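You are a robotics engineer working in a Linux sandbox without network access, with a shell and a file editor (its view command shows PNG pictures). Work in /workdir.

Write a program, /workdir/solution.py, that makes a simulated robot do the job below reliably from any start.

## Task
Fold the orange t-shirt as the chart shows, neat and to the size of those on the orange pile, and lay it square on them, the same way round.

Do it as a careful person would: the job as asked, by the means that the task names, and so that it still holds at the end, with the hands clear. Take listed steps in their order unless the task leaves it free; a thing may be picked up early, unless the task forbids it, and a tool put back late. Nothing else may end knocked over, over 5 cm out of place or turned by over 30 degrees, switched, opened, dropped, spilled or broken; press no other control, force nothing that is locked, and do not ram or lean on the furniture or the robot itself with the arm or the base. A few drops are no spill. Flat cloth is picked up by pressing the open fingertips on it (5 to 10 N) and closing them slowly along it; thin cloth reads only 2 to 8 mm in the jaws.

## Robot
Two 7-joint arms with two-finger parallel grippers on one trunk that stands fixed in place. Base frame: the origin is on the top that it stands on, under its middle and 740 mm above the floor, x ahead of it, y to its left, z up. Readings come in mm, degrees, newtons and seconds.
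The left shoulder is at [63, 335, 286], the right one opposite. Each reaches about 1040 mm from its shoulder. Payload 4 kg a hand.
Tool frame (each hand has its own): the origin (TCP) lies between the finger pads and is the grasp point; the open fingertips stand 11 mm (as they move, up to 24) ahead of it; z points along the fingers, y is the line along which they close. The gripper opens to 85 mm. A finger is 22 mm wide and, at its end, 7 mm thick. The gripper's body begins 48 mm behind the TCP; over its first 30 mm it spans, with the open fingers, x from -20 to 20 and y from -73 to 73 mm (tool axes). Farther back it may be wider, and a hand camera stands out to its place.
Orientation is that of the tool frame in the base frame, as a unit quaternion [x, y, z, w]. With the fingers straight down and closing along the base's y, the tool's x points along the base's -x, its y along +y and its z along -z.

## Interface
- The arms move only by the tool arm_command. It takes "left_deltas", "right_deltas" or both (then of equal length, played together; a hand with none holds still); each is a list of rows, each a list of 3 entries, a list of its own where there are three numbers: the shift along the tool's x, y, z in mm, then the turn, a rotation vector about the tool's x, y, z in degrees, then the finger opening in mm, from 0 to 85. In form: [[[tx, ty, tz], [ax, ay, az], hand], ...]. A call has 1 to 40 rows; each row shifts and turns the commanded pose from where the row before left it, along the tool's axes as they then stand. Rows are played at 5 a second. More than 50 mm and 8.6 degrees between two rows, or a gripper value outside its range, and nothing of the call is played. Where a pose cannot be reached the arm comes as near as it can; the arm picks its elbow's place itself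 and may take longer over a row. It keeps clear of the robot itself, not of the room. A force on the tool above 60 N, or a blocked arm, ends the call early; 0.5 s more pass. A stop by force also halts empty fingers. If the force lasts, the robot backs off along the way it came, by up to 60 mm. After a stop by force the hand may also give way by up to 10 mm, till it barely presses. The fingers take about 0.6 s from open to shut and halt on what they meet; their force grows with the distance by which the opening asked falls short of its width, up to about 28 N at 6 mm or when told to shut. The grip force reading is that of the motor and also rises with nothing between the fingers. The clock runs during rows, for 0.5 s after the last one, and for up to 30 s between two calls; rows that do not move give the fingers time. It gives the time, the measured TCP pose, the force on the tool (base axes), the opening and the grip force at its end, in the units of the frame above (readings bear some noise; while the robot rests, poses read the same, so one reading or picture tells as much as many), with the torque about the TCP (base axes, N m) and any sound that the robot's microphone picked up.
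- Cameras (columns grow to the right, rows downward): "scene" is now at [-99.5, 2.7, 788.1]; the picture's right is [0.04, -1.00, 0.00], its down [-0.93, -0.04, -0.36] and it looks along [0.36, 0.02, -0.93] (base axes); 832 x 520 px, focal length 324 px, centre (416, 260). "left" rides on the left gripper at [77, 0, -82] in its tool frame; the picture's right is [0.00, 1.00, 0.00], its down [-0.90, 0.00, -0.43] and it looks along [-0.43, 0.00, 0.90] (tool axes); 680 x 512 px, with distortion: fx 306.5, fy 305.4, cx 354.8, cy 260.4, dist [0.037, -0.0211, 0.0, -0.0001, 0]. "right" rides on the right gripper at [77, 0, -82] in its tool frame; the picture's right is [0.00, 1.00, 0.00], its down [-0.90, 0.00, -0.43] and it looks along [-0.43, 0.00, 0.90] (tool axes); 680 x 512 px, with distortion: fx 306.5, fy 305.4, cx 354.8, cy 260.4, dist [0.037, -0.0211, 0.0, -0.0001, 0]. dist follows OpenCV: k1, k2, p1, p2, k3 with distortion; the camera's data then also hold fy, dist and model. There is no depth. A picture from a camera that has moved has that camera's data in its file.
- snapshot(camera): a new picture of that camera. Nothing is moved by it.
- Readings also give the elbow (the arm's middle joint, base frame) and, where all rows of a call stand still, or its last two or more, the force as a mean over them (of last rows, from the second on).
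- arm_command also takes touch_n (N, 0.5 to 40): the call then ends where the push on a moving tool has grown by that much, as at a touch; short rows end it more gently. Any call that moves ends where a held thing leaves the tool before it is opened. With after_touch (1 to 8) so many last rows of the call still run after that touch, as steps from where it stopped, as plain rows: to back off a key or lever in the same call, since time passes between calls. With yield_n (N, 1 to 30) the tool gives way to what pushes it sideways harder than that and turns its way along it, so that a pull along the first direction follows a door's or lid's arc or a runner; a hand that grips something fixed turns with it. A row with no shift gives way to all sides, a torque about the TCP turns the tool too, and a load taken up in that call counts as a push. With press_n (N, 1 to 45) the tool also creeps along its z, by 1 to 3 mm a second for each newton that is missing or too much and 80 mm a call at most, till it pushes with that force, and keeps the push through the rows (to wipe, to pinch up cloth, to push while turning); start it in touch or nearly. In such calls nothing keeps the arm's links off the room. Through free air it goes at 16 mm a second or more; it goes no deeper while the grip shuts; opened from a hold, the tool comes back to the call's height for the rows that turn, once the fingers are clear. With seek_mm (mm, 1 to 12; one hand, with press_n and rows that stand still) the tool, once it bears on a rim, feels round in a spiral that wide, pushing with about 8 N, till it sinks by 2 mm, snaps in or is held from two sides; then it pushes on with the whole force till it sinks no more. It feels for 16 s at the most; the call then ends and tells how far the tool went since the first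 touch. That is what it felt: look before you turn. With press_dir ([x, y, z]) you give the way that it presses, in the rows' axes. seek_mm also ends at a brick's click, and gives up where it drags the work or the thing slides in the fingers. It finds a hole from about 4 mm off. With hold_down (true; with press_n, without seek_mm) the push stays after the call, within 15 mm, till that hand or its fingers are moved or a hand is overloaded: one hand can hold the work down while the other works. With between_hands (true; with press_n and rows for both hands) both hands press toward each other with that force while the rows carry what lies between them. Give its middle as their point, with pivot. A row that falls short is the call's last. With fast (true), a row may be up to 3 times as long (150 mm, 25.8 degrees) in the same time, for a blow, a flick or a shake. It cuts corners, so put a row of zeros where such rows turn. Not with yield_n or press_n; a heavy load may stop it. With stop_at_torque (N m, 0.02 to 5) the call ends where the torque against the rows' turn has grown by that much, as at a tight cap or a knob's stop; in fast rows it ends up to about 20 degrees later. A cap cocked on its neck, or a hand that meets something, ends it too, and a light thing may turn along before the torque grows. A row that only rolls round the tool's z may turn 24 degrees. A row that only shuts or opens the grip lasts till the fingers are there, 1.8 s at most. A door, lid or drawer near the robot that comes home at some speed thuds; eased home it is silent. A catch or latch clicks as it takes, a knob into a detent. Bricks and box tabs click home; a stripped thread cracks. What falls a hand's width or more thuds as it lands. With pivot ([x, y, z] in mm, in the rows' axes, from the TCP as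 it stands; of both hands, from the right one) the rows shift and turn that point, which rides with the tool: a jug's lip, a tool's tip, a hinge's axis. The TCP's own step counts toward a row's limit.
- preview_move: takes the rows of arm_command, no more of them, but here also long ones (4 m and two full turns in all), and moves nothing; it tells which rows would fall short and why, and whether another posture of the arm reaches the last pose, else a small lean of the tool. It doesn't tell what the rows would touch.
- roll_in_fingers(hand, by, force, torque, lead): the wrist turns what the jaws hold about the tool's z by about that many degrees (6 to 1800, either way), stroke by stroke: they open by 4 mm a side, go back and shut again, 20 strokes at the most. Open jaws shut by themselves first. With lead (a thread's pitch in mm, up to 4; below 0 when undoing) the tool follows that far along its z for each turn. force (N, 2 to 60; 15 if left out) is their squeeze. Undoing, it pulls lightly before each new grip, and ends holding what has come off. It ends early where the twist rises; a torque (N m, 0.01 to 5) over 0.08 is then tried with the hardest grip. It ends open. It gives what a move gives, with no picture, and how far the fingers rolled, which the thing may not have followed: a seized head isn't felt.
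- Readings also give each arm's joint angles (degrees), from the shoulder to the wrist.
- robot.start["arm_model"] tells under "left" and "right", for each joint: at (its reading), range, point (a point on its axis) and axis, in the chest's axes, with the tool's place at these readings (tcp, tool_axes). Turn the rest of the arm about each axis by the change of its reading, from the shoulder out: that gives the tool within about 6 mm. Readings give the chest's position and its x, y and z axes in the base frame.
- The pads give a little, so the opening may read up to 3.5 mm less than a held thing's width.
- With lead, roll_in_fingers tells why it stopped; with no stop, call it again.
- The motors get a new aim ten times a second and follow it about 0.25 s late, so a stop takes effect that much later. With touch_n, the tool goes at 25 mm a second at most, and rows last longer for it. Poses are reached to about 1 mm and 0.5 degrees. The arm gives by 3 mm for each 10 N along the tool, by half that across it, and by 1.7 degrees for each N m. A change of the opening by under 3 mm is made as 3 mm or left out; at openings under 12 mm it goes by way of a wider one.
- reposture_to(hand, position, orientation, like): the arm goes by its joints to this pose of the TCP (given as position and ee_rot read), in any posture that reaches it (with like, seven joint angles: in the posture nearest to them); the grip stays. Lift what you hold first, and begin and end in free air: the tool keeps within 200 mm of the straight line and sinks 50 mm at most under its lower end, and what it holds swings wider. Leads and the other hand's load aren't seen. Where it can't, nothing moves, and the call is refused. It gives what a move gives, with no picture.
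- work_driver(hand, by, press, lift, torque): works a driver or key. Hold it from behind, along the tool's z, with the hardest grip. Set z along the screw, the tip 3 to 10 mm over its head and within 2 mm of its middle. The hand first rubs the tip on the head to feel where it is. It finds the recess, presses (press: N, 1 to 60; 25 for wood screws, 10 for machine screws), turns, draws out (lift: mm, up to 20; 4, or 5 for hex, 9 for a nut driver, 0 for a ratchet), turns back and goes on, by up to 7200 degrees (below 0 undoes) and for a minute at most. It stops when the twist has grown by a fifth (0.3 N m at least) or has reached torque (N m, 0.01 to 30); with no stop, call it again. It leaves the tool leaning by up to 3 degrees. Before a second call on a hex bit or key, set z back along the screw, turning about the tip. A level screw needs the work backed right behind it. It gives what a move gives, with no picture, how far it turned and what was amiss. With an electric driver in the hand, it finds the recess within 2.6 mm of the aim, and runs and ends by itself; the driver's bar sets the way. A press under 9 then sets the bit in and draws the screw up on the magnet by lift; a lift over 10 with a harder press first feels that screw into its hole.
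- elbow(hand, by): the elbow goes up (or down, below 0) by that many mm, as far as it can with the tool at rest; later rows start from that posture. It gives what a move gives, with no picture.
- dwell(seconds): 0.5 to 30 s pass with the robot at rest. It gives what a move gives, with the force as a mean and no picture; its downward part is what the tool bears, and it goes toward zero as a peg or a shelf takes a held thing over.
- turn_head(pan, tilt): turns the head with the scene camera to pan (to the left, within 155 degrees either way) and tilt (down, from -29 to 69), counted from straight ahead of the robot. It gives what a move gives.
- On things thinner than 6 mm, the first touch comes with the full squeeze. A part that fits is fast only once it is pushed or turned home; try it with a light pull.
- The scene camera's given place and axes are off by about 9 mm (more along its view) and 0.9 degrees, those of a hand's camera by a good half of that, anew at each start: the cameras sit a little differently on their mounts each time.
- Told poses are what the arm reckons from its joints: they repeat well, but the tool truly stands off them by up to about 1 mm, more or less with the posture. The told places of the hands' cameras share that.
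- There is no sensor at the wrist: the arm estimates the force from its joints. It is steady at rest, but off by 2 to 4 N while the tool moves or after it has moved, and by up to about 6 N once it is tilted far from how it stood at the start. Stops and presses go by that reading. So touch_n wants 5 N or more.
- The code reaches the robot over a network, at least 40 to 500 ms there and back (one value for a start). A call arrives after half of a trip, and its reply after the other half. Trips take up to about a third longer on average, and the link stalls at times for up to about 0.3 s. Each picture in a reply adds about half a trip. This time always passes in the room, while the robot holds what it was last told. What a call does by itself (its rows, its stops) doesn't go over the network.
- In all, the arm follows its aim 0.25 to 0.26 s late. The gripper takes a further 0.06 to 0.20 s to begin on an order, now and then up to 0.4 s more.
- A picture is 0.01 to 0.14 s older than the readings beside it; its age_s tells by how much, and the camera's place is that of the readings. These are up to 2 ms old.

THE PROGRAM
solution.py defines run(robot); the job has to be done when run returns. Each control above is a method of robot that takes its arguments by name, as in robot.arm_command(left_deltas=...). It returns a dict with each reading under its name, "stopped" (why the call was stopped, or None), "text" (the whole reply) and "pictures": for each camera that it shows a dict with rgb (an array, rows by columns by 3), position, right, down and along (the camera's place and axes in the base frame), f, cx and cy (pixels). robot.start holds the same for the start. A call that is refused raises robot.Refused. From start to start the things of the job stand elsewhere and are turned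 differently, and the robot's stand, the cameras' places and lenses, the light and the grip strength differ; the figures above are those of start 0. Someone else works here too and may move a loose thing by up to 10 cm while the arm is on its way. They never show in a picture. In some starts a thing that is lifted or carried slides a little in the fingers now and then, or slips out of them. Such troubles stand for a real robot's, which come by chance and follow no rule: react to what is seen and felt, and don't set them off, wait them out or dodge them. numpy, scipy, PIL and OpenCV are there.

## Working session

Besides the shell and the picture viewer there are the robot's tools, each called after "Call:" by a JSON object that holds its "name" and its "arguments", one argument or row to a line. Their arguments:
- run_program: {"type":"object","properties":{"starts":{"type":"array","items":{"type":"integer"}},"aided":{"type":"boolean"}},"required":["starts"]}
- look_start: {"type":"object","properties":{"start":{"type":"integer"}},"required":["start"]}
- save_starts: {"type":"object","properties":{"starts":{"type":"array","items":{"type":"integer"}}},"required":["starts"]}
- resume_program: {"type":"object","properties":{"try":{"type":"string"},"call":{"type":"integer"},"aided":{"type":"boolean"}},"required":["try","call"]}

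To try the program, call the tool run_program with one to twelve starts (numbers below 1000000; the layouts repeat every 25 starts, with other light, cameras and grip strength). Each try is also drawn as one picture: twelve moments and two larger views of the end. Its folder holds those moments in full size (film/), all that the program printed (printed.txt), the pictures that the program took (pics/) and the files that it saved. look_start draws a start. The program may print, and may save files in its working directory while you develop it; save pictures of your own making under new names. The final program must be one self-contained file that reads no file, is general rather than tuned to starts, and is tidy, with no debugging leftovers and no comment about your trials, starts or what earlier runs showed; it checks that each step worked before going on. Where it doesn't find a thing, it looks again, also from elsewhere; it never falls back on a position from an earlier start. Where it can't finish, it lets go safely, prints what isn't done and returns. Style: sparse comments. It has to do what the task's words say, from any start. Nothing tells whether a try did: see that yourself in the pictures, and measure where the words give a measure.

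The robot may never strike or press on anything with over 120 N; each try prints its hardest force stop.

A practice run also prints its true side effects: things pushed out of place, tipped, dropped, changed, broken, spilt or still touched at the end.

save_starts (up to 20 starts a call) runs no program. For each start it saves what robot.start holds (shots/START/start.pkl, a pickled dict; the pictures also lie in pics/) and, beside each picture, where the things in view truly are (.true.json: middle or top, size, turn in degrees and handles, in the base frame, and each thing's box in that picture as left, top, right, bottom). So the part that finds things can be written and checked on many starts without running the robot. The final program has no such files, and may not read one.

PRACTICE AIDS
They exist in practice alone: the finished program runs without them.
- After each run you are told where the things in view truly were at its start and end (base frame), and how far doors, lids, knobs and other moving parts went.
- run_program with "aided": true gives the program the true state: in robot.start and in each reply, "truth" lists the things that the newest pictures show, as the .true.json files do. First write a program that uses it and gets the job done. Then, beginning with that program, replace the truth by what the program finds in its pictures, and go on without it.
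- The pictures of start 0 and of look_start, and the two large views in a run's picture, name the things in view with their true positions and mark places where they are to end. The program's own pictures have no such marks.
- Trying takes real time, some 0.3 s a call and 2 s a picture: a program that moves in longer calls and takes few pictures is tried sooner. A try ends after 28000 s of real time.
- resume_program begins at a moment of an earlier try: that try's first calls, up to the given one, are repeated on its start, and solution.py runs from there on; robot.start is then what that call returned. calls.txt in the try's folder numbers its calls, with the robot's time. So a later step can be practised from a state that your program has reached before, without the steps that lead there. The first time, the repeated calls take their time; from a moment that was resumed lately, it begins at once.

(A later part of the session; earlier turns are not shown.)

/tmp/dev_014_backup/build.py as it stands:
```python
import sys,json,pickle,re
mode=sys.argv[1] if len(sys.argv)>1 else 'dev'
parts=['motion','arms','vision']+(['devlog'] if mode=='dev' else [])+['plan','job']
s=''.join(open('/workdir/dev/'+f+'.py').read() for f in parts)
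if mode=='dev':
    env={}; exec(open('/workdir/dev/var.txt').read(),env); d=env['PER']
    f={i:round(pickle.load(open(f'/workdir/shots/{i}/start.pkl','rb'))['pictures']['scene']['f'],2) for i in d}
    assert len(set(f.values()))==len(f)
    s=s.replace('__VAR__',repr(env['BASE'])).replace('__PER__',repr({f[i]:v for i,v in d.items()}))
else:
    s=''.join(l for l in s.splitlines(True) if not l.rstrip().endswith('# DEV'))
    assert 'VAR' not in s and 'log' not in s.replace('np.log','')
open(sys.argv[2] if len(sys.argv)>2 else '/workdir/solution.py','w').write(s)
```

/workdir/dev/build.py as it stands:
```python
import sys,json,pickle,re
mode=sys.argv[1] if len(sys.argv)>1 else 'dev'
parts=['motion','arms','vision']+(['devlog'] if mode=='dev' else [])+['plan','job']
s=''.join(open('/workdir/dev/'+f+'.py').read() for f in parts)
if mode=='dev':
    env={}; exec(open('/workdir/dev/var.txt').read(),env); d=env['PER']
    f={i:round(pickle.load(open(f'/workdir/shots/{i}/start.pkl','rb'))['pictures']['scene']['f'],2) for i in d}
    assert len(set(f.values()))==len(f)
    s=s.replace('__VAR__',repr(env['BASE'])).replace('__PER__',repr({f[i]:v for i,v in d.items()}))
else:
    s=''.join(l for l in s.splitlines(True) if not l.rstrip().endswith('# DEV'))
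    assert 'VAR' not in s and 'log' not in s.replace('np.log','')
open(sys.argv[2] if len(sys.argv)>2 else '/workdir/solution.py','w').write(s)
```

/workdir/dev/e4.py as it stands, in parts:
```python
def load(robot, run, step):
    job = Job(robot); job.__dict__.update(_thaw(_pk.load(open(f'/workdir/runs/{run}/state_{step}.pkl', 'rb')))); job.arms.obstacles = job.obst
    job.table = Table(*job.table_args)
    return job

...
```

```bash
cd /workdir && cat dev/vision.py dev/devlog.py dev/dry.py dev/mock.py dev/dry2.sh dev/mkexp.sh dev/e4.py
```

```text
# ---------------------------------------------------------------- vision

# The flat shirt, in a frame at the middle of its hem; side is always the sign of v on the side meant.
LENGTH, SHOULDER_LINE, HALF_WIDTH, COLLAR_TIP, SLEEVE = 480., 468., 176., 54., vec(365, 262)
OUTLINE = vec((0, HALF_WIDTH), (287, HALF_WIDTH), (287, 215), SLEEVE, (415, 205), (LENGTH, COLLAR_TIP))
OUTLINE = np.r_[OUTLINE, OUTLINE[::-1] * vec(1, -1)]


class View:
    """A picture with its camera; error is the mount's shift (mm) and turn (degrees) in camera axes."""

    def __init__(self, picture, error=np.zeros(6)):
        self.picture, self.rgb = picture, np.ascontiguousarray(picture["rgb"])
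        axes = np.array([picture["right"], picture["down"], picture["along"]], float).T
        self.place = np.array(picture["position"], float) + axes @ error[:3]
        self.axes = axes @ Rotation.from_rotvec(error[3:], degrees=True).as_matrix()
        self.focal = vec(picture["f"], picture.get("fy", picture["f"]))
        self.centre = vec(picture["cx"], picture["cy"])
        self.dist = np.array(picture.get("dist", np.zeros(5)), float)

    def pixels(self, points):
        d = (np.asarray(points, float) - self.place) @ self.axes
        p = d[..., :2] / d[..., 2:].clip(1)
        r2 = (p * p).sum(-1, keepdims=True)
        k1, k2, p1, p2, k3 = self.dist
        q = p * (1 + r2 * (k1 + r2 * (k2 + r2 * k3)) + 2 * (p @ vec(p2, p1))[..., None]) + r2 * vec(p2, p1)
        return np.where(r2 < 3, q * self.focal + self.centre, -1e3)

    def ground(self, pixels, z):
        p = ((np.asarray(pixels, float) - self.centre) / self.focal).reshape(-1, 1, 2)
        p = cv2.undistortPoints(p, np.eye(3), self.dist).reshape(-1, 2)
        rays = np.c_[p, np.ones(len(p))] @ self.axes.T
        hits = self.place + rays * ((z - self.place[2]) / rays[:, 2:].clip(None, -1e-3))
        return hits[:, :2].reshape(np.shape(pixels))

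    def sample(self, image, grid, z):
        """The image at a grid of points on the level z; zero outside the picture."""
        p = self.pixels(raised(grid, z)).astype(np.float32)
        return cv2.remap(image, p[..., 0], p[..., 1], cv2.INTER_LINEAR)

    def orange(self):
        """Above 0.5 on orange cloth."""
        r, g, b = np.moveaxis(cv2.GaussianBlur(self.rgb.astype(np.float32), (0, 0), .7), -1, 0)
        return ((r - g) / (r + g + 12) / .44).clip(0, 1) * (b < .62 * r + 8)

    def cloth(self, grid, z):
        """1 on orange cloth, -1 on anything light, 0 where black fingers or the picture's rim hide it."""
        red = self.rgb[..., 0].astype(np.float32)
        light = self.sample(cv2.erode(red, np.ones((7, 7))), grid, z) > .6 * np.percentile(red, 80)
        return np.where(self.sample(self.orange(), grid, z) > .5, 1., -1. * light)

    def coloured(self):
        """Above 0.5 on anything of a strong colour."""
        rgb = cv2.GaussianBlur(self.rgb.astype(np.float32), (0, 0), 1.)
        return np.ptp(rgb, axis=-1) / (rgb.max(-1) + 30) * 1.15

    def blank(self, points):
        """Paints over what lies within these points' hull."""
        self.rgb = cv2.fillConvexPoly(self.rgb.copy(), np.int32(hull(self.pixels(points))), (90, 90, 90))

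    def outlines(self, z, least, measure=orange):
        """The orange patches' outlines on the level z, largest first."""
        fine = cv2.resize(measure(self), None, fx=2, fy=2, interpolation=cv2.INTER_LINEAR) > .5
        contours = cv2.findContours(fine.astype(np.uint8), cv2.RETR_EXTERNAL, cv2.CHAIN_APPROX_NONE)[0]
        shapes = [self.ground((c[:, 0] - .5) / 2, z) for c in contours if len(c) > 40]
        return [evenly(s) for s in sorted(shapes, key=area, reverse=True) if least < area(s) < 3e5]


def area(outline):
    return cv2.contourArea(outline.astype(np.float32))


def hull(outline):
    return cv2.convexHull(outline.astype(np.float32))[:, 0].astype(float)


def depth_in(outline, points):
    """How far inside the outline each point lies; below zero outside."""
    contour = outline.astype(np.float32)
    depths = [cv2.pointPolygonTest(contour, (float(x), float(y)), True) for x, y in points.reshape(-1, 2)]
    return np.reshape(depths, points.shape[:-1])


def along(polygon, step):
    loop = np.vstack([polygon, polygon[:1]])
    run = np.r_[0, np.cumsum(norm(np.diff(loop, axis=0)))]
    return np.stack([np.interp(np.arange(0, run[-1], step), run, column) for column in loop.T], -1)


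def evenly(outline):
    """Smoothed, anticlockwise, with a point every 2 mm."""
    loop = along(ndimage.gaussian_filter1d(outline, 1.5, axis=0, mode="wrap"), 2.)
    return loop if cv2.contourArea(loop.astype(np.float32), True) > 0 else loop[::-1]


def fit_line(points):
    """A point on the line and its direction, heedless of strays."""
    dx, dy, x, y = cv2.fitLine(points.astype(np.float32), cv2.DIST_WELSCH, 3, .01, .01).ravel()
    return vec(x, y), vec(dx, dy)


def crossing(a, b):
    return a[0] + a[1] * (left_of(b[1]) @ (b[0] - a[0])) / (left_of(b[1]) @ a[1])


def corners(loop, reach=30):
    """Sharp corners with straight sides: (point, inward direction, place along the outline)."""
    before, after = np.roll(loop, reach, 0) - loop, np.roll(loop, -reach, 0) - loop
    opening = (angle(before) - angle(after)) % 360
    found = []
    for i in np.flatnonzero((opening == ndimage.minimum_filter1d(opening, 41, mode="wrap")) & (opening < 122)):
        sides = [loop[(i + s * np.arange(5, reach + 6)) % len(loop)] for s in (-1, 1)]
        lines = [fit_line(s) for s in sides]
        bow = max(abs((s - p) @ left_of(d)).max() for s, (p, d) in zip(sides, lines))
        point = crossing(*lines)
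        if bow < 4 and norm(point - loop[i]) < 12:
            found.append((point, unit(unit(before[i]) + unit(after[i])), 2. * i))
    return found


# The hem's corners as the wearer's right and left one, and the directions from them into the cloth.
Hem = namedtuple("Hem", "corners inward outline")


def find_hem(view):
    found = []
    for loop in view.outlines(3., 40000.):
        for a, b in product(corners(loop), repeat=2):
            span, run = norm(a[0] - b[0]), (b[2] - a[2]) % (2. * len(loop))
            if 280 < span < 390 and run < 1.2 * span:
                found.append((abs(span - 335) + abs(run - 350), Hem(vec(b[0], a[0]), vec(b[1], a[1]), loop)))
    return min(found, key=lambda f: f[0])[1] if found else None


def find_neck(loop, expected):
    """The frame at the middle between the collar's tips; of all notches, the one most like the expected."""
    bulges = np.sort(cv2.convexHull(loop.astype(np.float32), returnPoints=False).ravel())
    found = []
    for i, j in zip(bulges, np.roll(bulges, -1)):
        arc = loop[np.arange(i, i + (j - i) % len(loop) + 1) % len(loop)]
        neck = Frame((arc[0] + arc[-1]) / 2, angle(arc[-1] - arc[0]) - 90)
        shift, turn = norm(neck.origin - expected.origin), abs(wrap(neck.degrees - expected.degrees))
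        if 70 < norm(arc[-1] - arc[0]) < 135 and 7 < -neck.local(arc)[:, 0].min() < 45 and shift < 190 and turn < 45:
            found.append((shift + 3 * turn, neck))
    if found:
        return min(found, key=lambda f: f[0])[1]
    # With one tip bent over, the other one still stands out.
    u, v = max(expected.local(loop), key=lambda point: point[0] - .1 * abs(point[1]))
    if abs(u) > 70 or abs(abs(v) - COLLAR_TIP) > 40:
        raise Failed("the shirt's collar is not to be seen")
    return Frame(expected.at(u, v - np.sign(v) * COLLAR_TIP), expected.degrees)


def border(points, axis, sign, low, high):
    """The outermost coordinate `axis` of an outline, as a line in the other one from low to high."""
    bands = [points[abs(points[:, 1 - axis] - at) < 2.5] for at in np.arange(low, high, 4.)]
    rim = [band[(sign * band[:, axis]).argmax()][[1 - axis, axis]] for band in bands if len(band)]
    if len(rim) < 4:
        raise Failed("an edge of the shirt is not where it should be")
    (x, y), (dx, dy) = fit_line(np.array(rim))
    return np.poly1d([dy / dx, y - x * dy / dx])


def front_edge(view, on_table):
    """The longest straight border, light inside, that has all the given points inside."""
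    grid = on_table.mean(0) + lattice(*[np.arange(-700, 701, 4)] * 2)
    grey = view.sample(view.rgb.astype(np.float32).mean(-1), grid, 0.)
    plain = ndimage.minimum_filter((grey > 0) & (view.sample(view.orange(), grid, 0.) < .4), 9)
    fall = -np.stack(np.gradient(ndimage.gaussian_filter(np.log(grey + 4), 1.2)), -1)
    steep = norm(fall)
    ridge = plain & (steep > .02) & (steep > .8 * ndimage.maximum_filter(steep, 3))
    points, directions = grid[ridge], angle(fall[ridge])
    best = np.zeros(len(points), bool)
    for degrees in np.arange(0, 360, .7):
        offsets = points @ way(degrees)
        fits = (abs(wrap(directions - degrees)) < 15) & (offsets > (on_table @ way(degrees)).max())
        if fits.sum() > best.sum():
            counts = np.convolve(np.bincount((offsets[fits] // 4 + 400).astype(int)), [1, 1, 1])
            fits &= abs(offsets - (counts.argmax() - 400.5) * 4) < 6
            best = max(best, fits, key=np.sum)
    if best.sum() < 120:
        return None
    point, direction = fit_line(points[best])
    inward = left_of(direction) * np.sign(left_of(direction) @ (on_table.mean(0) - point))
    return Frame(point, angle(inward))


def find_spread(loop, expected, side):
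    """The spread shirt's frame, from its neck, its hem and the flank on a side that lies open."""
    neck = find_neck(loop, Frame(expected.at(LENGTH), expected.degrees))
    degrees = expected.degrees if abs(wrap(neck.degrees - expected.degrees)) < 15 else neck.degrees
    frame = Frame(neck.origin - LENGTH * way(degrees), degrees)
    for _ in range(3):
        points = frame.local(loop)
        origin = frame.at(border(points, 0, -1, -70, 70)(0), border(points, 1, side, 40, 240)(20) - side * HALF_WIDTH)
        frame = Frame(origin, angle(neck.origin - origin))
    return frame


def find_strip(loop, expected, sides, crease):
    """The shirt's frame, from its hem and the creases on those sides."""
    middle = sum(border(expected.local(loop), 1, side, 20, 430) - side * crease for side in sides) / len(sides)
    frame = Frame(expected.at(0., middle(0)), expected.degrees + np.degrees(np.arctan(middle[1])))
    return Frame(frame.at(border(frame.local(loop), 0, -1, -70, 70)(0)), frame.degrees)


def lying(views, grid, z):
    """Where one view shows cloth and none the bare table."""
    votes = np.array([view.cloth(grid, z) for view in views])
    log_votes(votes)  # DEV
    return (votes.max(0) > 0) & (votes.min(0) >= 0)


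def find_shoulders(views, expected, v):
    """The frame on the shoulders' edge at v."""
    grid = lattice(np.arange(-100, 90), np.arange(-170, 171))
    mask = ndimage.binary_opening(lying(views, expected.world(grid), 5.), iterations=2)
    contours = cv2.findContours(mask.astype(np.uint8), cv2.RETR_EXTERNAL, cv2.CHAIN_APPROX_NONE)[0]
    if not contours:
        raise Failed("the shoulders are not to be seen")
    points, middle = max(contours, key=cv2.contourArea)[:, 0, ::-1] + grid[0, 0], 0.
    for _ in range(3):
        ends = vec(*[border(points, 0, 1, at - 14, at + 14)(at) for at in middle + v])
        middle = np.mean([border(points, 1, side, u - 70, u - 18)(u - 30) for side, u in zip((-1, 1), ends)])
    slant = np.degrees(np.arctan(np.diff(ends) / np.diff(v))).item()
    return Frame(expected.at(ends.mean(), middle), expected.degrees - np.clip(slant, -6, 6))


# A folded shirt: its frame stands in the middle, mark is the middle of its round print.
Folded = namedtuple("Folded", "frame length width mark")


def fit_box(loop, degrees):
    rim = along(hull(loop), 2.)
    box = Frame(rim.mean(0), degrees)
    for _ in range(2):
        ends = [border(box.local(rim), 0, sign, -70, 70) for sign in (-1, 1)]
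        flanks = [border(box.local(rim), 1, sign, -80, 80) for sign in (-1, 1)]
        slant = np.degrees(np.arctan((sum(flanks)[1] - sum(ends)[1]) / 4))
        box = Frame(box.at(sum(ends)(0) / 2, sum(flanks)(0) / 2), box.degrees + slant)
    return Folded(box, (ends[1] - ends[0])(0), (flanks[1] - flanks[0])(0), None)


def find_print(view, rim, z):
    """The middle of the round print inside a convex outline."""
    grid = lattice(*[np.arange(low, high, 1.5) for low, high in zip(rim.min(0), rim.max(0))])
    inside = cv2.fillConvexPoly(np.zeros(grid.shape[:2], np.uint8), np.int32((rim - grid[0, 0]) / 1.5)[:, ::-1], 1)
    room = 1.5 * ndimage.distance_transform_edt(inside & (view.sample(view.orange(), grid, z) < .5))
    return grid[room > .7 * room.max()].mean(0) if 35 < room.max() < 65 else None


def find_pile(view, z, near):
    """The top shirt's print lies toward its fold end."""
    for loop in sorted(view.outlines(z, 22000.), key=lambda o: norm(o.mean(0) - near)):
        rim = hull(loop)
        middle, sides, degrees = cv2.minAreaRect(rim.astype(np.float32))
        boxy = 160 < min(sides) and max(sides) < 320 and area(rim) > .86 * np.prod(sides)
        mark = find_print(view, rim, z) if boxy else None
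        if mark is not None:
            return fit_box(loop, degrees + 90 * round(wrap(angle(middle - mark) - degrees) / 90))._replace(mark=mark)
    return None


import time as _time
_T0=_time.time()
def log(*a):
    with open('log.txt','a') as f: print(*a,file=f)
def I(x): return str(np.round(np.asarray(x,float)).astype(int).tolist()).replace(' ','')
def log_move(arms,paths):
    l=arms.reply; o=f"t={l['time']:.1f} r={_time.time()-_T0:.0f} {l['stopped'] or ''}"; bad=False
    for h in paths:
        e=arms.pose[h]-paths[h][-1]; bad|=norm(e[:3])>9 or norm(e[3:])>5
        o+=f" | {h[0]} {I(arms.pose[h])} e{norm(e[:3]):.0f}/{norm(e[3:]):.0f} F{I(l[h+'_ft_force'])} w{l[h+'_gripper_width']}"
    log(o)
    odd=[x for x in l['text'].split('\n') if x and not x.startswith(('left_','right_','chest','head','time','left j','right j'))]
    if l['stopped'] or bad or any('reach' in x or 'sound' in x for x in odd): log('   !!',I(l['left_joint angles']),I(l['right_joint angles']),I(arms.both()),odd)
def what(j,n_obst):
    nb=len(HAND_BALLS); nc=len(TRUNK)+n_obst; m=6+(nb+2)*nc+10+nb-1
    if j>=2*m: return f'pair {divmod(j-2*m,len(ARM_RADII))}'
    k=j%m
    return 'LR'[j//m]+' '+(['near','far','bend','roll','axis','behind'][k] if k<6 else f'ball/cap {divmod(k-6,nc)}' if k<6+(nb+2)*nc else 'post' if k<16+(nb+2)*nc else 'low')
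def log_plan(rows,obst):
    s=strain(rows,obst)
    if s.max()>7:
        i,j=map(int,np.unravel_index(s.argmax(),s.shape))
        log(f'   plan strain {s.max():.0f} row {i+1}/{len(rows)} {what(j,len(obst))} at',I(rows[i]))
def truth(reply,name='orange t-shirt'):
    for x in reply.get('truth') or []:
        if x['name']==name: return x
def log_truth(tag,reply):
    x=truth(reply)
    if x: log('##',tag,"t=0",np.int32(x['own_corners']).tolist(),np.int32(x['neck']).tolist(),'top',x['top_z'],'c',np.int32(x['corners']).tolist())
def log_view(tag,view,frame=None,z=4.,marks=()):
    if frame is None: g=lattice(np.arange(600,-120,-1.5),np.arange(400,-440,-1.5)); px=lambda p:((400-p[1])/1.5,(600-p[0])/1.5)
    else: g=frame.world(lattice(np.arange(170,-170,-1.),np.arange(170,-170,-1.))); px=lambda p:(170-frame.local(p)[1],170-frame.local(p)[0])
    im=np.ascontiguousarray(view.sample(view.rgb,g,z)[...,::-1])
    for p in marks: cv2.circle(im,tuple(int(round(x)) for x in px(p)),2,(255,255,0),-1)
    cv2.imwrite(f'o_{tag}.png',im)
def log_survey(job,scene,piles,hems,exact,clutter):
    p=job.pile; log('survey hand',job.hand,np.round(job.errors[job.hand],1).tolist(),np.round([job.errors[h] for h in HANDS if h!=job.hand][0],1).tolist(),'scene',np.round(job.errors['scene'],1).tolist(),'top %.1f'%job.top,'pile',I(p.frame.origin),round(p.frame.degrees,1),I([p.length,p.width]),I(p.frame.local(p.mark)),'edge',I(job.edge.origin@job.edge.u),round(job.edge.degrees,1),'clutter',I(clutter),len(job.arms.obstacles))
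    x=truth(job.robot.start)
    if x: log('   hem err',I(exact-np.array(x['own_corners'])[:2,:2]))
    x=truth(job.robot.start,'folded orange t-shirt')
    if x: T=Frame(x['centre'],x['yaw']+90); log('   pile err',I(T.local(p.frame.origin)),round(wrap(p.frame.degrees-T.degrees),1))
    log_view('start',scene,marks=list(exact)+list(clutter)+list(job.pile_corners(0.)))
    for i,(v,_) in enumerate(piles): log_view(f'pile{i}',View(v.picture,job.errors[job.hand]),p.frame,job.top-8,job.pile_corners(0.))
def peek(job,tag):
    if not truth(job.robot.start): return
    job.look('left')
    if not truth(job.last): job.look('right')
    log_truth(tag,job.last)
def log_hang(job):
    for c in ('scene',job.hand): cv2.imwrite(f'o_hang_{c[0] if c=="scene" else "h"}.png',job.look(c).rgb[...,::-1])
def log_side(job):
    h=job.hand; p=job.pile.frame.origin; yaw=heading(h,p)+180+100; yaw+=wrap(job.pile.frame.degrees-yaw+45)%90-45
    job.arms.travel({**job.parked(),h:np.r_[p-150*way(yaw),130,yaw,0,0]},{h:85.},ROUGHLY) if norm(p-150*way(yaw)-SHOULDER[h][:2])>200 else None
    cv2.imwrite('o_side.png',job.look(h).rgb[...,::-1])
def log_votes(v):
    if v.shape[1]<100: return
    im=np.stack([127+127*v[0],127+127*v[-1],255*((v.max(0)>0)&(v.min(0)>=0))],-1); cv2.imwrite('o_votes.png',np.uint8(im[::-1,::-1]))
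def log_neck(frame,points):
    try: return 'neck '+I(frame.local(find_neck(frame.world(points),Frame(frame.at(LENGTH),frame.degrees)).origin))
    except Failed: return ''
import pickle as _pk
def checkpoint(job,name):
    """Saves the job's state before a step; on a resumed try, skips the steps before VAR['resume']."""
    if VAR.get('resume'):
        run,want=VAR['resume']
        if not hasattr(job,'resumed'):
            job.resumed=False; job.__dict__.update(_thaw(_pk.load(open(f'/workdir/runs/{run}/state_{want}.pkl','rb')))); job.arms.obstacles=job.obst
            job.table=Table(*job.table_args)
        if name==want: job.resumed=True
        if not job.resumed: return True
        if name==VAR.get('until'): raise SystemExit
    job.obst=job.arms.obstacles
    _pk.dump(_freeze({k:v for k,v in job.__dict__.items() if k not in ('robot','arms','last','seen','table','resumed')}),open(f'state_{name}.pkl','wb'))
    log('STEP',name,'at',max(job.arms.reply['time'],getattr(job,'last',{}).get('time',0)))
def _freeze(x):
    if isinstance(x,Frame): return {'@':'Frame','a':[x.origin,x.degrees]}
    if hasattr(x,'_fields'): return {'@':type(x).__name__,'a':[_freeze(y) for y in x]}
    if isinstance(x,dict): return {k:_freeze(v) for k,v in x.items()}
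    return type(x)(_freeze(y) for y in x) if isinstance(x,(list,tuple)) else x
def _thaw(x):
    if isinstance(x,dict): return globals()[x['@']](*map(_thaw,x['a'])) if '@' in x else {k:_thaw(v) for k,v in x.items()}
    return type(x)(_thaw(y) for y in x) if isinstance(x,(list,tuple)) else x
VAR=__VAR__
PER=__PER__
import sys,os,time,json,traceback
sys.path.insert(0,'/workdir/dev'); from mock import Mock
os.makedirs('/tmp/dry',exist_ok=True); os.chdir('/tmp/dry')
exec(open(os.environ.get('SOL','/workdir/solution.py')).read())
LAY=json.load(open('/workdir/dev/layouts.json'))
class Sim(Mock):
    def __init__(s,i):
        Mock.__init__(s,i); s.l=LAY[str(i%25)]; s.pile=Frame(s.l['pile'],s.l['pyaw']+90)
        hem=find_hem(View(s.start['pictures']['scene'])); c=np.array(s.l['hem'])
        s.shirt=Frame(c.mean(0),angle(c[1]-c[0])).world(Frame(hem.corners.mean(0),angle(hem.corners[1]-hem.corners[0])).local(hem.outline))
        sc=View(s.start['pictures']['scene']); s.icons=[o for o in sc.outlines(150.,150.) if area(o)<4000 and norm(sc.ground(sc.pixels(raised(o.mean(0),150.)),30.)-s.pile.origin)>220]
    def snapshot(s,camera):
        p=dict(s.start['pictures'][camera])
        if camera=='scene':
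            t=np.radians(69); p.update(position=[-100,0,788],right=[0,-1,0],down=[-np.sin(t),0,-np.cos(t)],along=[np.cos(t),0,-np.sin(t)])
        else:
            r=Rotation.from_quat(s.s[camera+'_ee_rot']); p.update(position=s.s[camera+'_position']+r.apply([77,0,-82]),right=r.apply([0,1,0]),down=r.apply(unit([-.9,0,-.43])),along=r.apply(unit([-.43,0,.9])))
        v=View(p); H,W=v.rgb.shape[:2]; g=v.ground(lattice(np.arange(W),np.arange(H)).transpose(1,0,2),0.)
        im=np.where((g@way(s.l['a'])<s.l['edge'])[...,None],200,110).astype(np.uint8).repeat(3,-1)
        def draw(o,z,c):
            q=v.pixels(raised(along(o,4.),z)); q=q[q[:,0]>-999]
            if len(q)>2: cv2.fillPoly(im,[np.int32(q*16)],c,cv2.LINE_AA,4)
        O=(200,80,35); draw(s.shirt,3,O); draw(s.pile.world([(115,103),(115,-103),(-115,-103),(-115,103)]),33,O); draw(s.pile.at(-43)+50*way(np.arange(0,360,10)),41,(230,230,230))
        for o in s.icons: draw(o,150,O)
        p['rgb']=im; return dict(s.s,pictures={camera:p})
Arms.drift=lambda s,h:0
FLAT=np.r_[OUTLINE[:6],[(464,0)],OUTLINE[6:]]
def hook(name,after):
    f=getattr(Job,name)
    def g(self,*a,**k): r=f(self,*a,**k); after(self,self.robot,*a); return r
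    setattr(Job,name,g)
def put(s,frame,loc): s.loc=along(loc,4.); s.fr=frame; s.shirt=frame.world(s.loc)
def after_play(j,s,*a):
    f=sys._getframe(2); n=f.f_code.co_name; side=f.f_locals.get('side')
    if n=='spread': put(s,j.first,FLAT)
    if n=='fold_side': put(s,s.fr,np.c_[s.loc[:,0],side*np.minimum(side*s.loc[:,1],104)])
hook('play',after_play)
_ly=lying
def lying(views,grid,z): return _ly(views,grid,z)&(grid.shape[0]>50)
hook('fold_hem',lambda j,s,*a:put(s,j.frame,np.c_[np.maximum(s.loc[:,0],240)-360,s.loc[:,1]]))
_push=Arms.push
def push(a,move):
    _push(a,move); L=sys._getframe(1).f_locals; put(a.robot,L.get('goal') or L['place'],a.robot.loc)
Arms.push=push
_fs=find_shoulders
def find_shoulders(views,expected,v):
    try: _fs(views,expected,v)
    except Failed: pass
    return expected
for i in sys.argv[1:]:
    open('log.txt','w').close(); t=time.time(); m=Sim(int(i))
    try: run(m)
    except Exception: traceback.print_exc()
    print('=====',i,'%.1f s'%(time.time()-t),'sim %.0f'%m.s['time'])
    L=open('log.txt').read().split('\n')
    print('\n'.join(l[:200] for l in L if len(sys.argv)==2 or 'strain' in l or 'FAIL' in l or 'RETRY' in l or 'BEST' in l))
import numpy as np, pickle, copy
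from scipy.spatial.transform import Rotation as R
class Mock:
    class Refused(Exception): pass
    def __init__(s,i):
        import json
        s.start=pickle.load(open(f'/workdir/shots/{i}/start.pkl','rb')); s.start['truth']=json.load(open(f'/workdir/shots/{i}/pics/000_scene.true.json'))['things']
        s.s=dict(s.start); s.s['text']=''; s.hd={}
    def arm_command(s,left_deltas=None,right_deltas=None,**k):
        s.s=dict(s.s); n=0
        if left_deltas and right_deltas: assert len(left_deltas)==len(right_deltas)
        for h,rows in (('left',left_deltas),('right',right_deltas)):
            if not rows: continue
            n=len(rows); assert 1<=n<=40
            p=np.array(s.s[h+'_position']); r=R.from_quat(s.s[h+'_ee_rot'])
            for t,a,w in rows:
                assert np.linalg.norm(t)<=50 and np.linalg.norm(a)<=8.6 and 0<=w<=85
                p=p+r.apply(t); r=r*R.from_rotvec(a,degrees=True)
            s.s[h+'_position']=p.tolist(); s.s[h+'_ee_rot']=r.as_quat().tolist(); s.s[h+'_gripper_width']=max(w,5.5)
            sg=1 if h=='right' else -1; sh=np.array([60,-330*sg]); z=r.apply([0,0,1]); wr=(p-310*z)[:2]-sh; hd=np.degrees(np.arctan2(wr[1],wr[0]))
            old=s.hd.get(h); s.hd[h]=hd; q=list(s.s[h+'_joint angles'])
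            if old is None: o=np.array(s.start[h+'_position'])[:2]-sh; old=np.degrees(np.arctan2(o[1],o[0]))
            x=r.apply([-1,0,0]); l=np.cross([0,0,-1],z); n_=np.linalg.norm(l)
            if n_>1e-6: x=R.from_rotvec(-l/n_*np.arccos(-z[2])).apply(x)
            guess=sg*q[6]-sum(a[2] for t,a,w in rows)-((hd-old+180)%360-180); roll=np.degrees(np.arctan2(x[1],x[0]))-hd-180
            q[6]=sg*(guess+(roll-guess+180)%360-180); s.s[h+'_joint angles']=q
        s.s['time']+=n*.2+.6
        return s.s
    def snapshot(s,camera): return s.s
    def turn_head(s,**k): return s.s
    def reposture_to(s,**k): return s.s
    def dwell(s,**k): return s.s
    def elbow(s,**k): return s.s
#!/bin/bash
cd /workdir; A=(); B=(); k=0; for s in "$@"; do if ((k++%2)); then B+=($s); else A+=($s); fi; done
sed 's#/tmp/dry#/tmp/dry2#g' dev/dry.py > /tmp/dry2.py
OMP_NUM_THREADS=1 OPENBLAS_NUM_THREADS=1 python3 dev/dry.py "${A[@]}" > /tmp/a.txt 2>&1 &
OMP_NUM_THREADS=1 OPENBLAS_NUM_THREADS=1 python3 /tmp/dry2.py "${B[@]}" > /tmp/b.txt 2>&1; wait; cat /tmp/a.txt /tmp/b.txt | grep -v -E 'strain ([7-9]|1[01]) ' | cut -c1-150
#!/bin/bash
cd /workdir; python3 dev/build.py; python3 - "$1" "${2:-exp}" <<'P'
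import sys
s=open('/workdir/dev/'+sys.argv[2]+'.py').read().replace('__X__','dict('+sys.argv[1]+')')
open('/workdir/solution.py','a').write(s)
P
python3 -m py_compile solution.py

def load(robot, run, step):
    job = Job(robot); job.__dict__.update(_thaw(_pk.load(open(f'/workdir/runs/{run}/state_{step}.pkl', 'rb')))); job.arms.obstacles = job.obst
    job.table = Table(*job.table_args)
    return job

def show(job, tag):
    view = job.overhead(job.hand, job.pile.frame.origin, 0.)
    log_truth(tag, job.last); log_view(tag, view, job.pile.frame, job.top + 18, job.pile_corners(0.))
    log('  pile', [(x['centre'], x['yaw']) for x in job.last['truth'] if x['name'].startswith('folded')])

def run(robot):
    X = __X__
    log('VAR', X)
    job = load(robot, X['run'], 'inspect()'); arms, P = job.arms, job.pile.frame
    job.park()
    global PUSH
    for n, (du, dv, turn, PUSH) in enumerate(X['moves']):
        arms.push(sliding(P, Frame(P.at(du, dv), P.degrees + turn), vec((-40, -70), (-40, 70)), job.top + 22))
        job.park(); show(job, 'abcdef'[n])
```

View /workdir/start0/pics/000_scene.png

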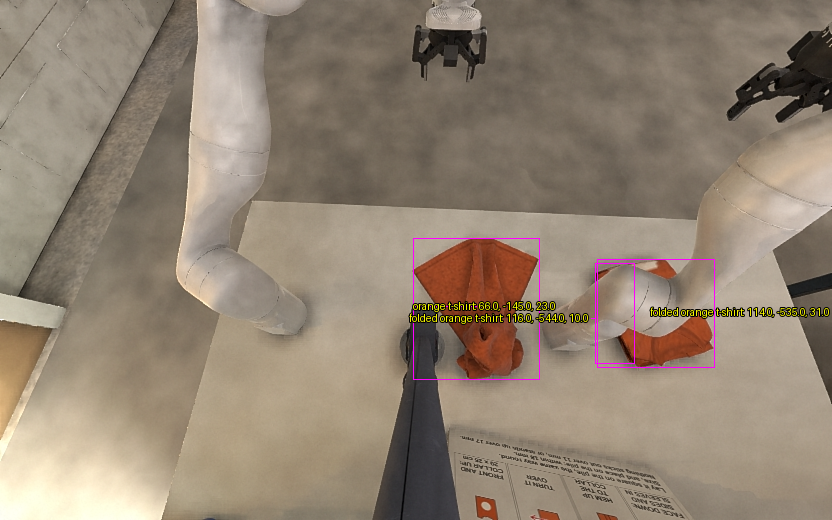

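```bash
cd /workdir && sed -n 44,66p dev/job.py; cat dev/fin.py dev/sweep.py dev/grid.py dev/hang.py; cat dev/layouts.json | python3 -c "
import json,sys
d=json.load(sys.stdin)
for k,v in d.items(): print(k, {a:(round(b) if isinstance(b,float) else b) for a,b in v.items()})" | cut -c1-220
```

```text
        raise Failed("the loose shirt's hem and the table's edge were not found")

    def view_pile(self, guess):
        """Two opposite views of the pile, each with the pixel of its print; None where there is no pile."""
        self.hand, views = min(HANDS, key=lambda h: norm(guess - SHOULDER[h][:2])), []
        for turn in (-90, 90, -60, 120):
            view = self.overhead(self.hand, guess, turn)
            pile = find_pile(view, 35., guess)
            if pile:
                views.append((view, view.pixels(raised(pile.mark, 35.))))
                guess = pile.frame.origin
            if len(views) == 2:
                return views
            if not views and turn > 0:
                return None

    def search_pile(self, scene, hem, edge):
        """Tries the other orange patches, of which the trunk may hide much."""
        patches = [p for p in scene.outlines(30., 1200.) if depth_in(hem.outline, p.mean(0)) < -20]
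        patches.sort(key=lambda p: -area(p) / max(edge.local(p.mean(0))[0], 200))
        while patches:
            near = [norm(p.mean(0) - patches[0].mean(0)) < 230 for p in patches]
            guess = cv2.minEnclosingCircle(np.vstack([p for p, k in zip(patches, near) if k]).astype(np.float32))[0]
import sys,re,numpy as np,json,os
# fin.py run starts tags : truth in the pile's frame
L=json.load(open('/workdir/dev/layouts.json'))
for s in sys.argv[2].split(','):
    f=f'/workdir/runs/{sys.argv[1]}_start{s}/log.txt'
    if not os.path.exists(f): continue
    for l in open(f):
        m=re.match(r'## (\w+) t=\S+ (\[\[.*?\]\]) (\[.*?\]) top (\S+) c (.*)',l)
        if not m or m[1] not in sys.argv[3].split(','): continue
        own,neck,top,c=np.array(eval(m[2])),np.array(eval(m[3])),m[4],np.array(eval(m[5]))
        l=L[str(int(s)%25)]; mid=np.array(l['pile']); a=np.radians(l['pyaw']+90); u=np.array([np.cos(a),np.sin(a)])
        v=np.array([-u[1],u[0]]); g=lambda P:' '.join('(%d,%d,%d)'%((p[:2]-mid)@u,(p[:2]-mid)@v,p[2]) for p in P)
        print(s,m[1],'top',top,'hem',g(own[:2]),'cuff',g(own[2:]),'neck',g([neck]),'box',g(c))
import sys,re,json,numpy as np
exec(open('/workdir/solution.py').read().split('# ---------------------------------------------------------------- motion')[0])
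L=json.load(open('/workdir/dev/layouts.json'))
for s in sys.argv[2].split(','):
    l=L[str(int(s)%25)]; P=Frame(l['pile'],l['pyaw']+90)
    T=open(f'/workdir/runs/{sys.argv[1]}_start{s}/log.txt').read().split('\n')
    i=[k for k,x in enumerate(T) if x.startswith('## laid')]
    if not i: continue
    i=i[-1]; take=[x for x in T[:i] if x.startswith('take')][-1]; tk=eval(take[take.index('{'):])
    before=[x for x in T[:i] if x.startswith('t=')][-1]; after=[x for x in T[i:] if x.startswith('t=')][:2]
    def get(x,h): m=re.search(r'\| '+h[0]+r' (\[.*?\]) e\S+ F(\[.*?\])',x); return np.array(eval(m[1]),float),eval(m[2])
    box=lambda tag:P.local(np.array(eval([x for x in T if x.startswith('## '+tag)][-1].split(' c ')[1])))
    for h in HANDS:
        p,F=get(before,h); q,F2=get(after[1],h); t=np.array(eval(tk[h]),float); sg=np.sign(P.local(p)[1])
        ax=tool_axes(q); y=ax[:,1]*np.sign(ax[:2,1]@P.u)
        low=min((q[:3]-y*a+b*ax[:,0])[2] for a in (13,20) for b in (-11,11))
        fe=[[int(c[0]) for c in box(tag) if c[0]<0 and c[1]*sg>0] for tag in ('laid','end')]; ce=[int(c[0]) for c in box('end') if c[0]>0 and c[1]*sg>0]
        print(s,h[0],'at',np.int32(P.local(p)),'z',p[2],'fwd %.0f side %.0f (pick %.0f) in %.0f'%(p[4:]@P.u,p[4:]@way(p[3]),t[4:]@way(t[3]),-sg*p[4:]@P.v),'yaw %.0f'%(sg*(wrap(2*(p[3]-P.degrees-90))/2)),'low %.0f'%low,'F',F[2],F2[2],'fold end',fe,'collar',ce)
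import sys,cv2,numpy as np,os
# grid.py run starts(comma) tags(comma) scale [rows per start group]
run=sys.argv[1]; starts=sys.argv[2].split(','); tags=sys.argv[3].split(','); sc=float(sys.argv[4]); per=int(sys.argv[5]) if len(sys.argv)>5 else 1
crop=eval(sys.argv[6]) if len(sys.argv)>6 else (60,400,100,500)
H,W=crop[1]-crop[0],crop[3]-crop[2]; ims=[]
for s in starts:
    for t in tags:
        f=f'/workdir/runs/{run}_start{s}/o_{t}.png'; a=np.zeros((H,W,3),np.uint8)
        if os.path.exists(f):
            b=cv2.imread(f)
            if b.shape[:2]==(480,560): a=b[crop[0]:crop[1],crop[2]:crop[3]]
            else: k=min(H/b.shape[0],W/b.shape[1]); b=cv2.resize(b,None,fx=k,fy=k,interpolation=cv2.INTER_AREA)[:H,:W]; a[:b.shape[0],:b.shape[1]]=b
            m=a[...,2].astype(int)-a[...,1]>30
            if m.sum()>500: a=np.clip(a*(185/np.percentile(a[...,2][m],70)),0,255).astype(np.uint8)
        a=cv2.resize(a,None,fx=sc,fy=sc,interpolation=cv2.INTER_AREA if sc<1 else cv2.INTER_CUBIC); cv2.putText(a,f'{s}:{t}',(3,14),0,.5,(0,255,255),1); ims.append(a)
n=len(tags)*per
while len(ims)%n: ims.append(ims[0]*0)
cv2.imwrite('/workdir/pics/t.png',np.vstack([np.hstack(ims[i:i+n]) for i in range(0,len(ims),n)]))
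import sys,re,glob,json,numpy as np
exec(open('/workdir/dev/motion.py').read())
LAY=json.load(open('/workdir/dev/layouts.json')); D=[]
def hands(x): return {m[0]:np.array(eval(m[1]),float) for m in re.findall(r'\| (\w) (\[.*?\]) e',x)}
for f in sorted(sum((glob.glob(f'/workdir/runs/{r}_start*/log.txt') for r in sys.argv[1:]),[])):
    T=open(f).read().split('\n'); s=int(f.split('start')[1].split('/')[0])%25; P=Frame(LAY[str(s)]['pile'],LAY[str(s)]['pyaw']+90)
    I=[i for i,x in enumerate(T) if x.startswith('## hang')]; E=[x for x in T if x.startswith('## end')]
    if not I or not E: continue
    i=I[-1]; H=hands(next(x for x in T[i::-1] if x.startswith('t=') and len(hands(x))==2))
    c=np.array(eval(T[i].split(' c ')[1]),float); low=c[np.argsort(c[:,2])[:2]]; L=P.local(low); o=np.argsort(L[:,1]); L=L[o]; low=low[o]
    hs=sorted(H.values(),key=lambda p:P.local(p)[1]); e=P.local(np.array(eval(E[-1].split(' c ')[1]),float)); e=e[np.argsort(e[:,0])[:2]]; e=e[np.argsort(e[:,1])]
    fw=[p[4:]@P.u for p in hs]; sd=[p[4:]@P.v for p in hs]; hu=np.array([P.local(p) for p in hs])
    print(f.split('/')[-2][:12].ljust(12),'fwd %3.0f %3.0f side %3.0f %3.0f'%(*fw,*sd),'hand u %4.0f %4.0f v %4.0f %3.0f'%(*hu.T.ravel(),),'| low u %4.0f %4.0f v %4.0f %3.0f z %3.0f %3.0f'%(*L.T.ravel(),*low[:,2]),'| end u %4.0f %4.0f v %4.0f %3.0f'%(*e.T.ravel(),), 'skew %.1f'%np.degrees(np.arctan2(e[0,0]-e[1,0],e[1,1]-e[0,1])))
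0 {'a': 0, 'edge': 364, 'pile': [114.0, -535.0], 'pyaw': 108, 'hem': [[191.0, 34.0], [239.0, -290.0]]}
1 {'a': 45, 'edge': 362, 'pile': [573.0, -408.0], 'pyaw': 156, 'hem': [[253.0, 26.0], [509.0, -178.0]]}
2 {'a': 0, 'edge': 436, 'pile': [225.0, -543.0], 'pyaw': 103, 'hem': [[353.0, -46.0], [296.0, -369.0]]}
3 {'a': 45, 'edge': 320, 'pile': [473.0, -360.0], 'pyaw': 125, 'hem': [[156.0, 58.0], [407.0, -152.0]]}
4 {'a': 0, 'edge': 434, 'pile': [148.0, -612.0], 'pyaw': 115, 'hem': [[317.0, -39.0], [286.0, -365.0]]}
5 {'a': 180, 'edge': 86, 'pile': [152.0, 526.0], 'pyaw': -77, 'hem': [[174.0, -39.0], [39.0, 260.0]]}
6 {'a': 45, 'edge': 336, 'pile': [439.0, -375.0], 'pyaw': 134, 'hem': [[208.0, 95.0], [401.0, -171.0]]}
7 {'a': 0, 'edge': 426, 'pile': [210.0, -549.0], 'pyaw': 69, 'hem': [[260.0, -23.0], [272.0, -350.0]]}
8 {'a': 45, 'edge': 324, 'pile': [589.0, -475.0], 'pyaw': 134, 'hem': [[307.0, -57.0], [559.0, -266.0]]}
9 {'a': 0, 'edge': 374, 'pile': [149.0, -533.0], 'pyaw': 78, 'hem': [[221.0, 3.0], [243.0, -324.0]]}
10 {'a': 0, 'edge': 434, 'pile': [165.0, -574.0], 'pyaw': 67, 'hem': [[340.0, -89.0], [257.0, -406.0]]}
11 {'a': 0, 'edge': 384, 'pile': [119.0, -541.0], 'pyaw': 118, 'hem': [[229.0, -12.0], [262.0, -339.0]]}
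12 {'a': 0, 'edge': 442, 'pile': [187.0, -602.0], 'pyaw': 74, 'hem': [[332.0, -71.0], [209.0, -375.0]]}
13 {'a': 0, 'edge': 424, 'pile': [215.0, -557.0], 'pyaw': 109, 'hem': [[293.0, 21.0], [332.0, -305.0]]}
14 {'a': 0, 'edge': 386, 'pile': [198.0, -560.0], 'pyaw': 97, 'hem': [[277.0, 6.0], [263.0, -321.0]]}
15 {'a': 0, 'edge': 418, 'pile': [187.0, -582.0], 'pyaw': 113, 'hem': [[335.0, -54.0], [247.0, -370.0]]}
16 {'a': 45, 'edge': 325, 'pile': [498.0, -345.0], 'pyaw': 137, 'hem': [[233.0, 99.0], [356.0, -205.0]]}
17 {'a': 45, 'edge': 298, 'pile': [623.0, -531.0], 'pyaw': 141, 'hem': [[245.0, -35.0], [530.0, -197.0]]}
18 {'a': 0, 'edge': 440, 'pile': [223.0, -596.0], 'pyaw': 70, 'hem': [[313.0, -73.0], [211.0, -385.0]]}
19 {'a': 0, 'edge': 398, 'pile': [149.0, -562.0], 'pyaw': 81, 'hem': [[234.0, -16.0], [203.0, -343.0]]}
20 {'a': 0, 'edge': 370, 'pile': [124.0, -547.0], 'pyaw': 94, 'hem': [[209.0, 0.0], [213.0, -328.0]]}
21 {'a': 0, 'edge': 444, 'pile': [241.0, -556.0], 'pyaw': 100, 'hem': [[345.0, -24.0], [314.0, -351.0]]}
22 {'a': 0, 'edge': 420, 'pile': [212.0, -612.0], 'pyaw': 108, 'hem': [[354.0, -80.0], [280.0, -399.0]]}
23 {'a': 45, 'edge': 348, 'pile': [484.0, -312.0], 'pyaw': 141, 'hem': [[204.0, 109.0], [357.0, -181.0]]}
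24 {'a': 45, 'edge': 340, 'pile': [661.0, -464.0], 'pyaw': 121, 'hem': [[338.0, -71.0], [524.0, -341.0]]}
```

```bash
cd /workdir && ls runs | tail -20; python3 dev/fin.py 019 0,1,2,3,4,6,8,9,11,14,16,17,19,20,23,24 laid,end 2>&1 | cut -c1-200 | head -60
```

```text
018_start6
018_start7
018_start8
018_start9
019_start0
019_start11
019_start14
019_start16
019_start2
019_start20
019_start23
019_start3
019_start4
019_start6
019_start8
019_start9
020_start9
021_start9
022_start9
023_start9
0 laid top 88.0 hem (49,82,57) (18,-83,68) cuff (5,-72,48) (-46,59,48) neck (19,11,64) box (-122,-114,49) (47,-120,56) (65,110,61) (-122,121,39)
0 end top 87.0 hem (75,78,58) (92,-76,57) cuff (5,-72,51) (-47,58,48) neck (81,5,52) box (-123,-114,47) (99,-118,43) (99,109,54) (-124,120,37)
2 laid top 93.0 hem (77,73,78) (61,-74,82) cuff (-1,49,56) (-24,9,46) neck (55,-2,65) box (-111,-106,60) (67,-118,50) (79,119,61) (-110,116,45)
2 end top 76.0 hem (108,72,52) (112,-60,59) cuff (-1,49,57) (-23,9,46) neck (103,5,48) box (-109,-107,60) (116,-108,41) (119,111,50) (-109,116,44)
4 laid top 104.0 hem (65,85,78) (36,-90,83) cuff (5,40,50) (-21,20,50) neck (40,-1,67) box (-96,-108,65) (58,-115,53) (87,107,80) (-98,116,53)
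4 end top 79.0 hem (113,88,52) (130,-77,41) cuff (7,41,51) (-19,21,50) neck (112,9,49) box (-94,-109,63) (126,-106,35) (112,122,33) (-98,116,54)
6 laid top 88.0 hem (59,71,75) (69,-70,58) cuff (31,-73,48) (-16,61,52) neck (54,-21,66) box (-119,-111,51) (76,-118,56) (79,117,60) (-117,113,43)
6 end top 74.0 hem (134,58,49) (120,-68,51) cuff (47,-69,50) (20,69,52) neck (128,-21,49) box (117,-108,32) (138,102,26) (-73,133,38) (-105,-87,60)
9 laid top 86.0 hem (72,66,63) (51,-79,73) cuff (-18,-32,51) (-6,71,46) neck (55,4,70) box (64,-123,56) (83,106,71) (-106,127,32) (-115,-109,60)
9 end top 78.0 hem (104,72,51) (101,-59,58) cuff (-17,-32,51) (-5,71,46) neck (93,10,59) box (105,-113,45) (110,110,47) (-109,121,24) (-113,-111,56)
14 laid top 90.0 hem (71,87,73) (57,-109,67) cuff (0,-37,46) (-12,33,53) neck (53,-6,70) box (-112,-113,51) (56,-127,60) (82,116,81) (-114,121,43)
14 end top 74.0 hem (91,96,51) (105,-95,49) cuff (0,-37,46) (-13,33,54) neck (104,2,49) box (-111,-113,51) (97,-121,37) (95,124,41) (-114,120,43)
16 laid top 100.0 hem (63,62,87) (65,-90,66) cuff (22,-41,46) (3,84,50) neck (57,23,65) box (63,-114,64) (73,121,65) (-105,132,46) (-120,-89,52)
16 end top 75.0 hem (133,63,52) (111,-78,53) cuff (22,-41,47) (5,82,50) neck (82,23,47) box (120,-103,43) (126,110,49) (-105,132,43) (-121,-89,52)
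20 laid top 103.0 hem (70,63,66) (26,-98,93) cuff (31,-60,52) (6,63,49) neck (44,12,72) box (58,-120,55) (73,118,67) (-95,133,35) (-121,-99,58)
23 laid top 87.0 hem (56,49,68) (62,-64,71) cuff (-10,50,51) (-16,-13,51) neck (49,-21,72) box (-112,-106,45) (76,-107,51) (72,94,52) (-119,90,56)
23 end top 79.0 hem (107,40,57) (108,-53,60) cuff (-7,49,51) (-12,-14,51) neck (91,-20,47) box (-106,-109,53) (115,-107,38) (111,99,45) (-114,87,64)
```

```bash
cd /workdir && python3 dev/grid.py 019 0,2,4,6,9,14,16,20,23 pack1,end 1 3 "(0,300,0,300)"; python3 dev/sweep.py 019 0,2,4,6,9,14,16,23; python3 dev/sweep.py 022 9; python3 dev/fin.py 022 9 hang,laid,end; python3 dev/build.py; ls runs/022_start9 runs/022_start9/film | head -50
```

```text
0 l at [ 26 -96] z 67.0 fwd 56 side -4 (pick 20) in 8 yaw -4 low 51 F 3 6 fold end [[-122], [-123]] collar [99]
0 r at [52 76] z 57.0 fwd -16 side -1 (pick 28) in -1 yaw -1 low 53 F 5 1 fold end [[-122], [-124]] collar [99]
2 l at [ 65 -97] z 61.0 fwd 13 side -17 (pick 20) in 15 yaw 11 low 48 F 0 0 fold end [[-111], [-109]] collar [116]
2 r at [73 76] z 59.0 fwd -19 side -1 (pick 27) in -1 yaw -1 low 54 F 2 0 fold end [[-110], [-109]] collar [119]
4 l at [ 44 -98] z 67.0 fwd 31 side -24 (pick 20) in 19 yaw 11 low 50 F -1 -2 fold end [[-96], [-94]] collar [126]
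4 r at [65 75] z 59.0 fwd -9 side -3 (pick 28) in -3 yaw -1 low 52 F 2 0 fold end [[-98], [-98]] collar [112]
6 l at [ 72 -79] z 58.0 fwd -2 side -14 (pick -28) in 14 yaw 3 low 47 F 3 5 fold end [[-119], [-105]] collar [117]
6 r at [62 81] z 57.0 fwd -7 side -20 (pick -4) in 19 yaw -15 low 49 F 3 1 fold end [[-117], [-73]] collar [138]
9 l at [ 61 -99] z 65.0 fwd 18 side -11 (pick 20) in 16 yaw -14 low 49 F 2 3 fold end [[-115], [-113]] collar [105]
9 r at [71 76] z 58.0 fwd -16 side -1 (pick 28) in -1 yaw 0 low 51 F 2 0 fold end [[-106], [-109]] collar [110]
14 l at [ 62 -98] z 59.0 fwd 12 side -19 (pick 20) in 17 yaw 11 low 47 F 0 -1 fold end [[-112], [-111]] collar [97]
14 r at [65 76] z 56.0 fwd -19 side 0 (pick 28) in -0 yaw -1 low 51 F 6 -1 fold end [[-114], [-114]] collar [95]
16 l at [ 65 -92] z 58.0 fwd -7 side -9 (pick 4) in 9 yaw 2 low 50 F 0 0 fold end [[-120], [-121]] collar [120]
16 r at [68 77] z 58.0 fwd -15 side -4 (pick 16) in -7 yaw -11 low 52 F 2 1 fold end [[-105], [-105]] collar [126]
23 l at [ 69 -80] z 60.0 fwd -6 side -21 (pick -28) in 21 yaw 3 low 50 F 3 1 fold end [[-112], [-106]] collar [115]
23 r at [67 75] z 60.0 fwd 6 side -16 (pick -16) in 16 yaw 2 low 52 F 0 0 fold end [[-119], [-114]] collar [111]
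9 l at [ 60 -77] z 62.0 fwd 14 side -16 (pick -12) in 19 yaw -11 low 48 F 3 4 fold end [[-116], [-98]] collar [121]
9 r at [74 80] z 59.0 fwd -16 side 1 (pick 4) in 0 yaw -1 low 52 F 2 -2 fold end [[-120], [-113]] collar [108]
9 hang top 307.0 hem (-159,52,300) (-153,-53,305) cuff (-151,-32,195) (-143,26,205) neck (-171,13,283) box (-144,-109,95) (-121,98,98) (-163,106,272) (-174,-106,121)
9 laid top 82.0 hem (71,51,80) (45,-52,78) cuff (-8,-34,54) (5,27,53) neck (50,10,62) box (67,-107,57) (83,109,70) (-120,106,44) (-116,-109,51)
9 end top 92.0 hem (109,44,53) (114,-38,57) cuff (5,-34,54) (14,27,49) neck (98,1,68) box (121,-93,45) (108,106,51) (-113,100,53) (-98,-115,53)
runs/022_start9:
calls.txt
film
film.png
log.txt
o_end.png
o_moved.png
o_pack0.png
o_pack1.png
o_raw1l.png
o_raw1r.png
o_side.png
o_up1l.png
o_up1r.png
o_votes.png
pics
printed.txt
solution.py
state_bring_round().pkl
state_fold_hem().pkl
state_inspect().pkl
state_stack().pkl

runs/022_start9/film:
00_252s.png
01_255s.png
02_295s.png
03_299s.png
04_299s.png
05_320s.png
06_337s.png
07_383s.png
08_406s.png
09_428s.png
10_476s.png
11_482s.png
```

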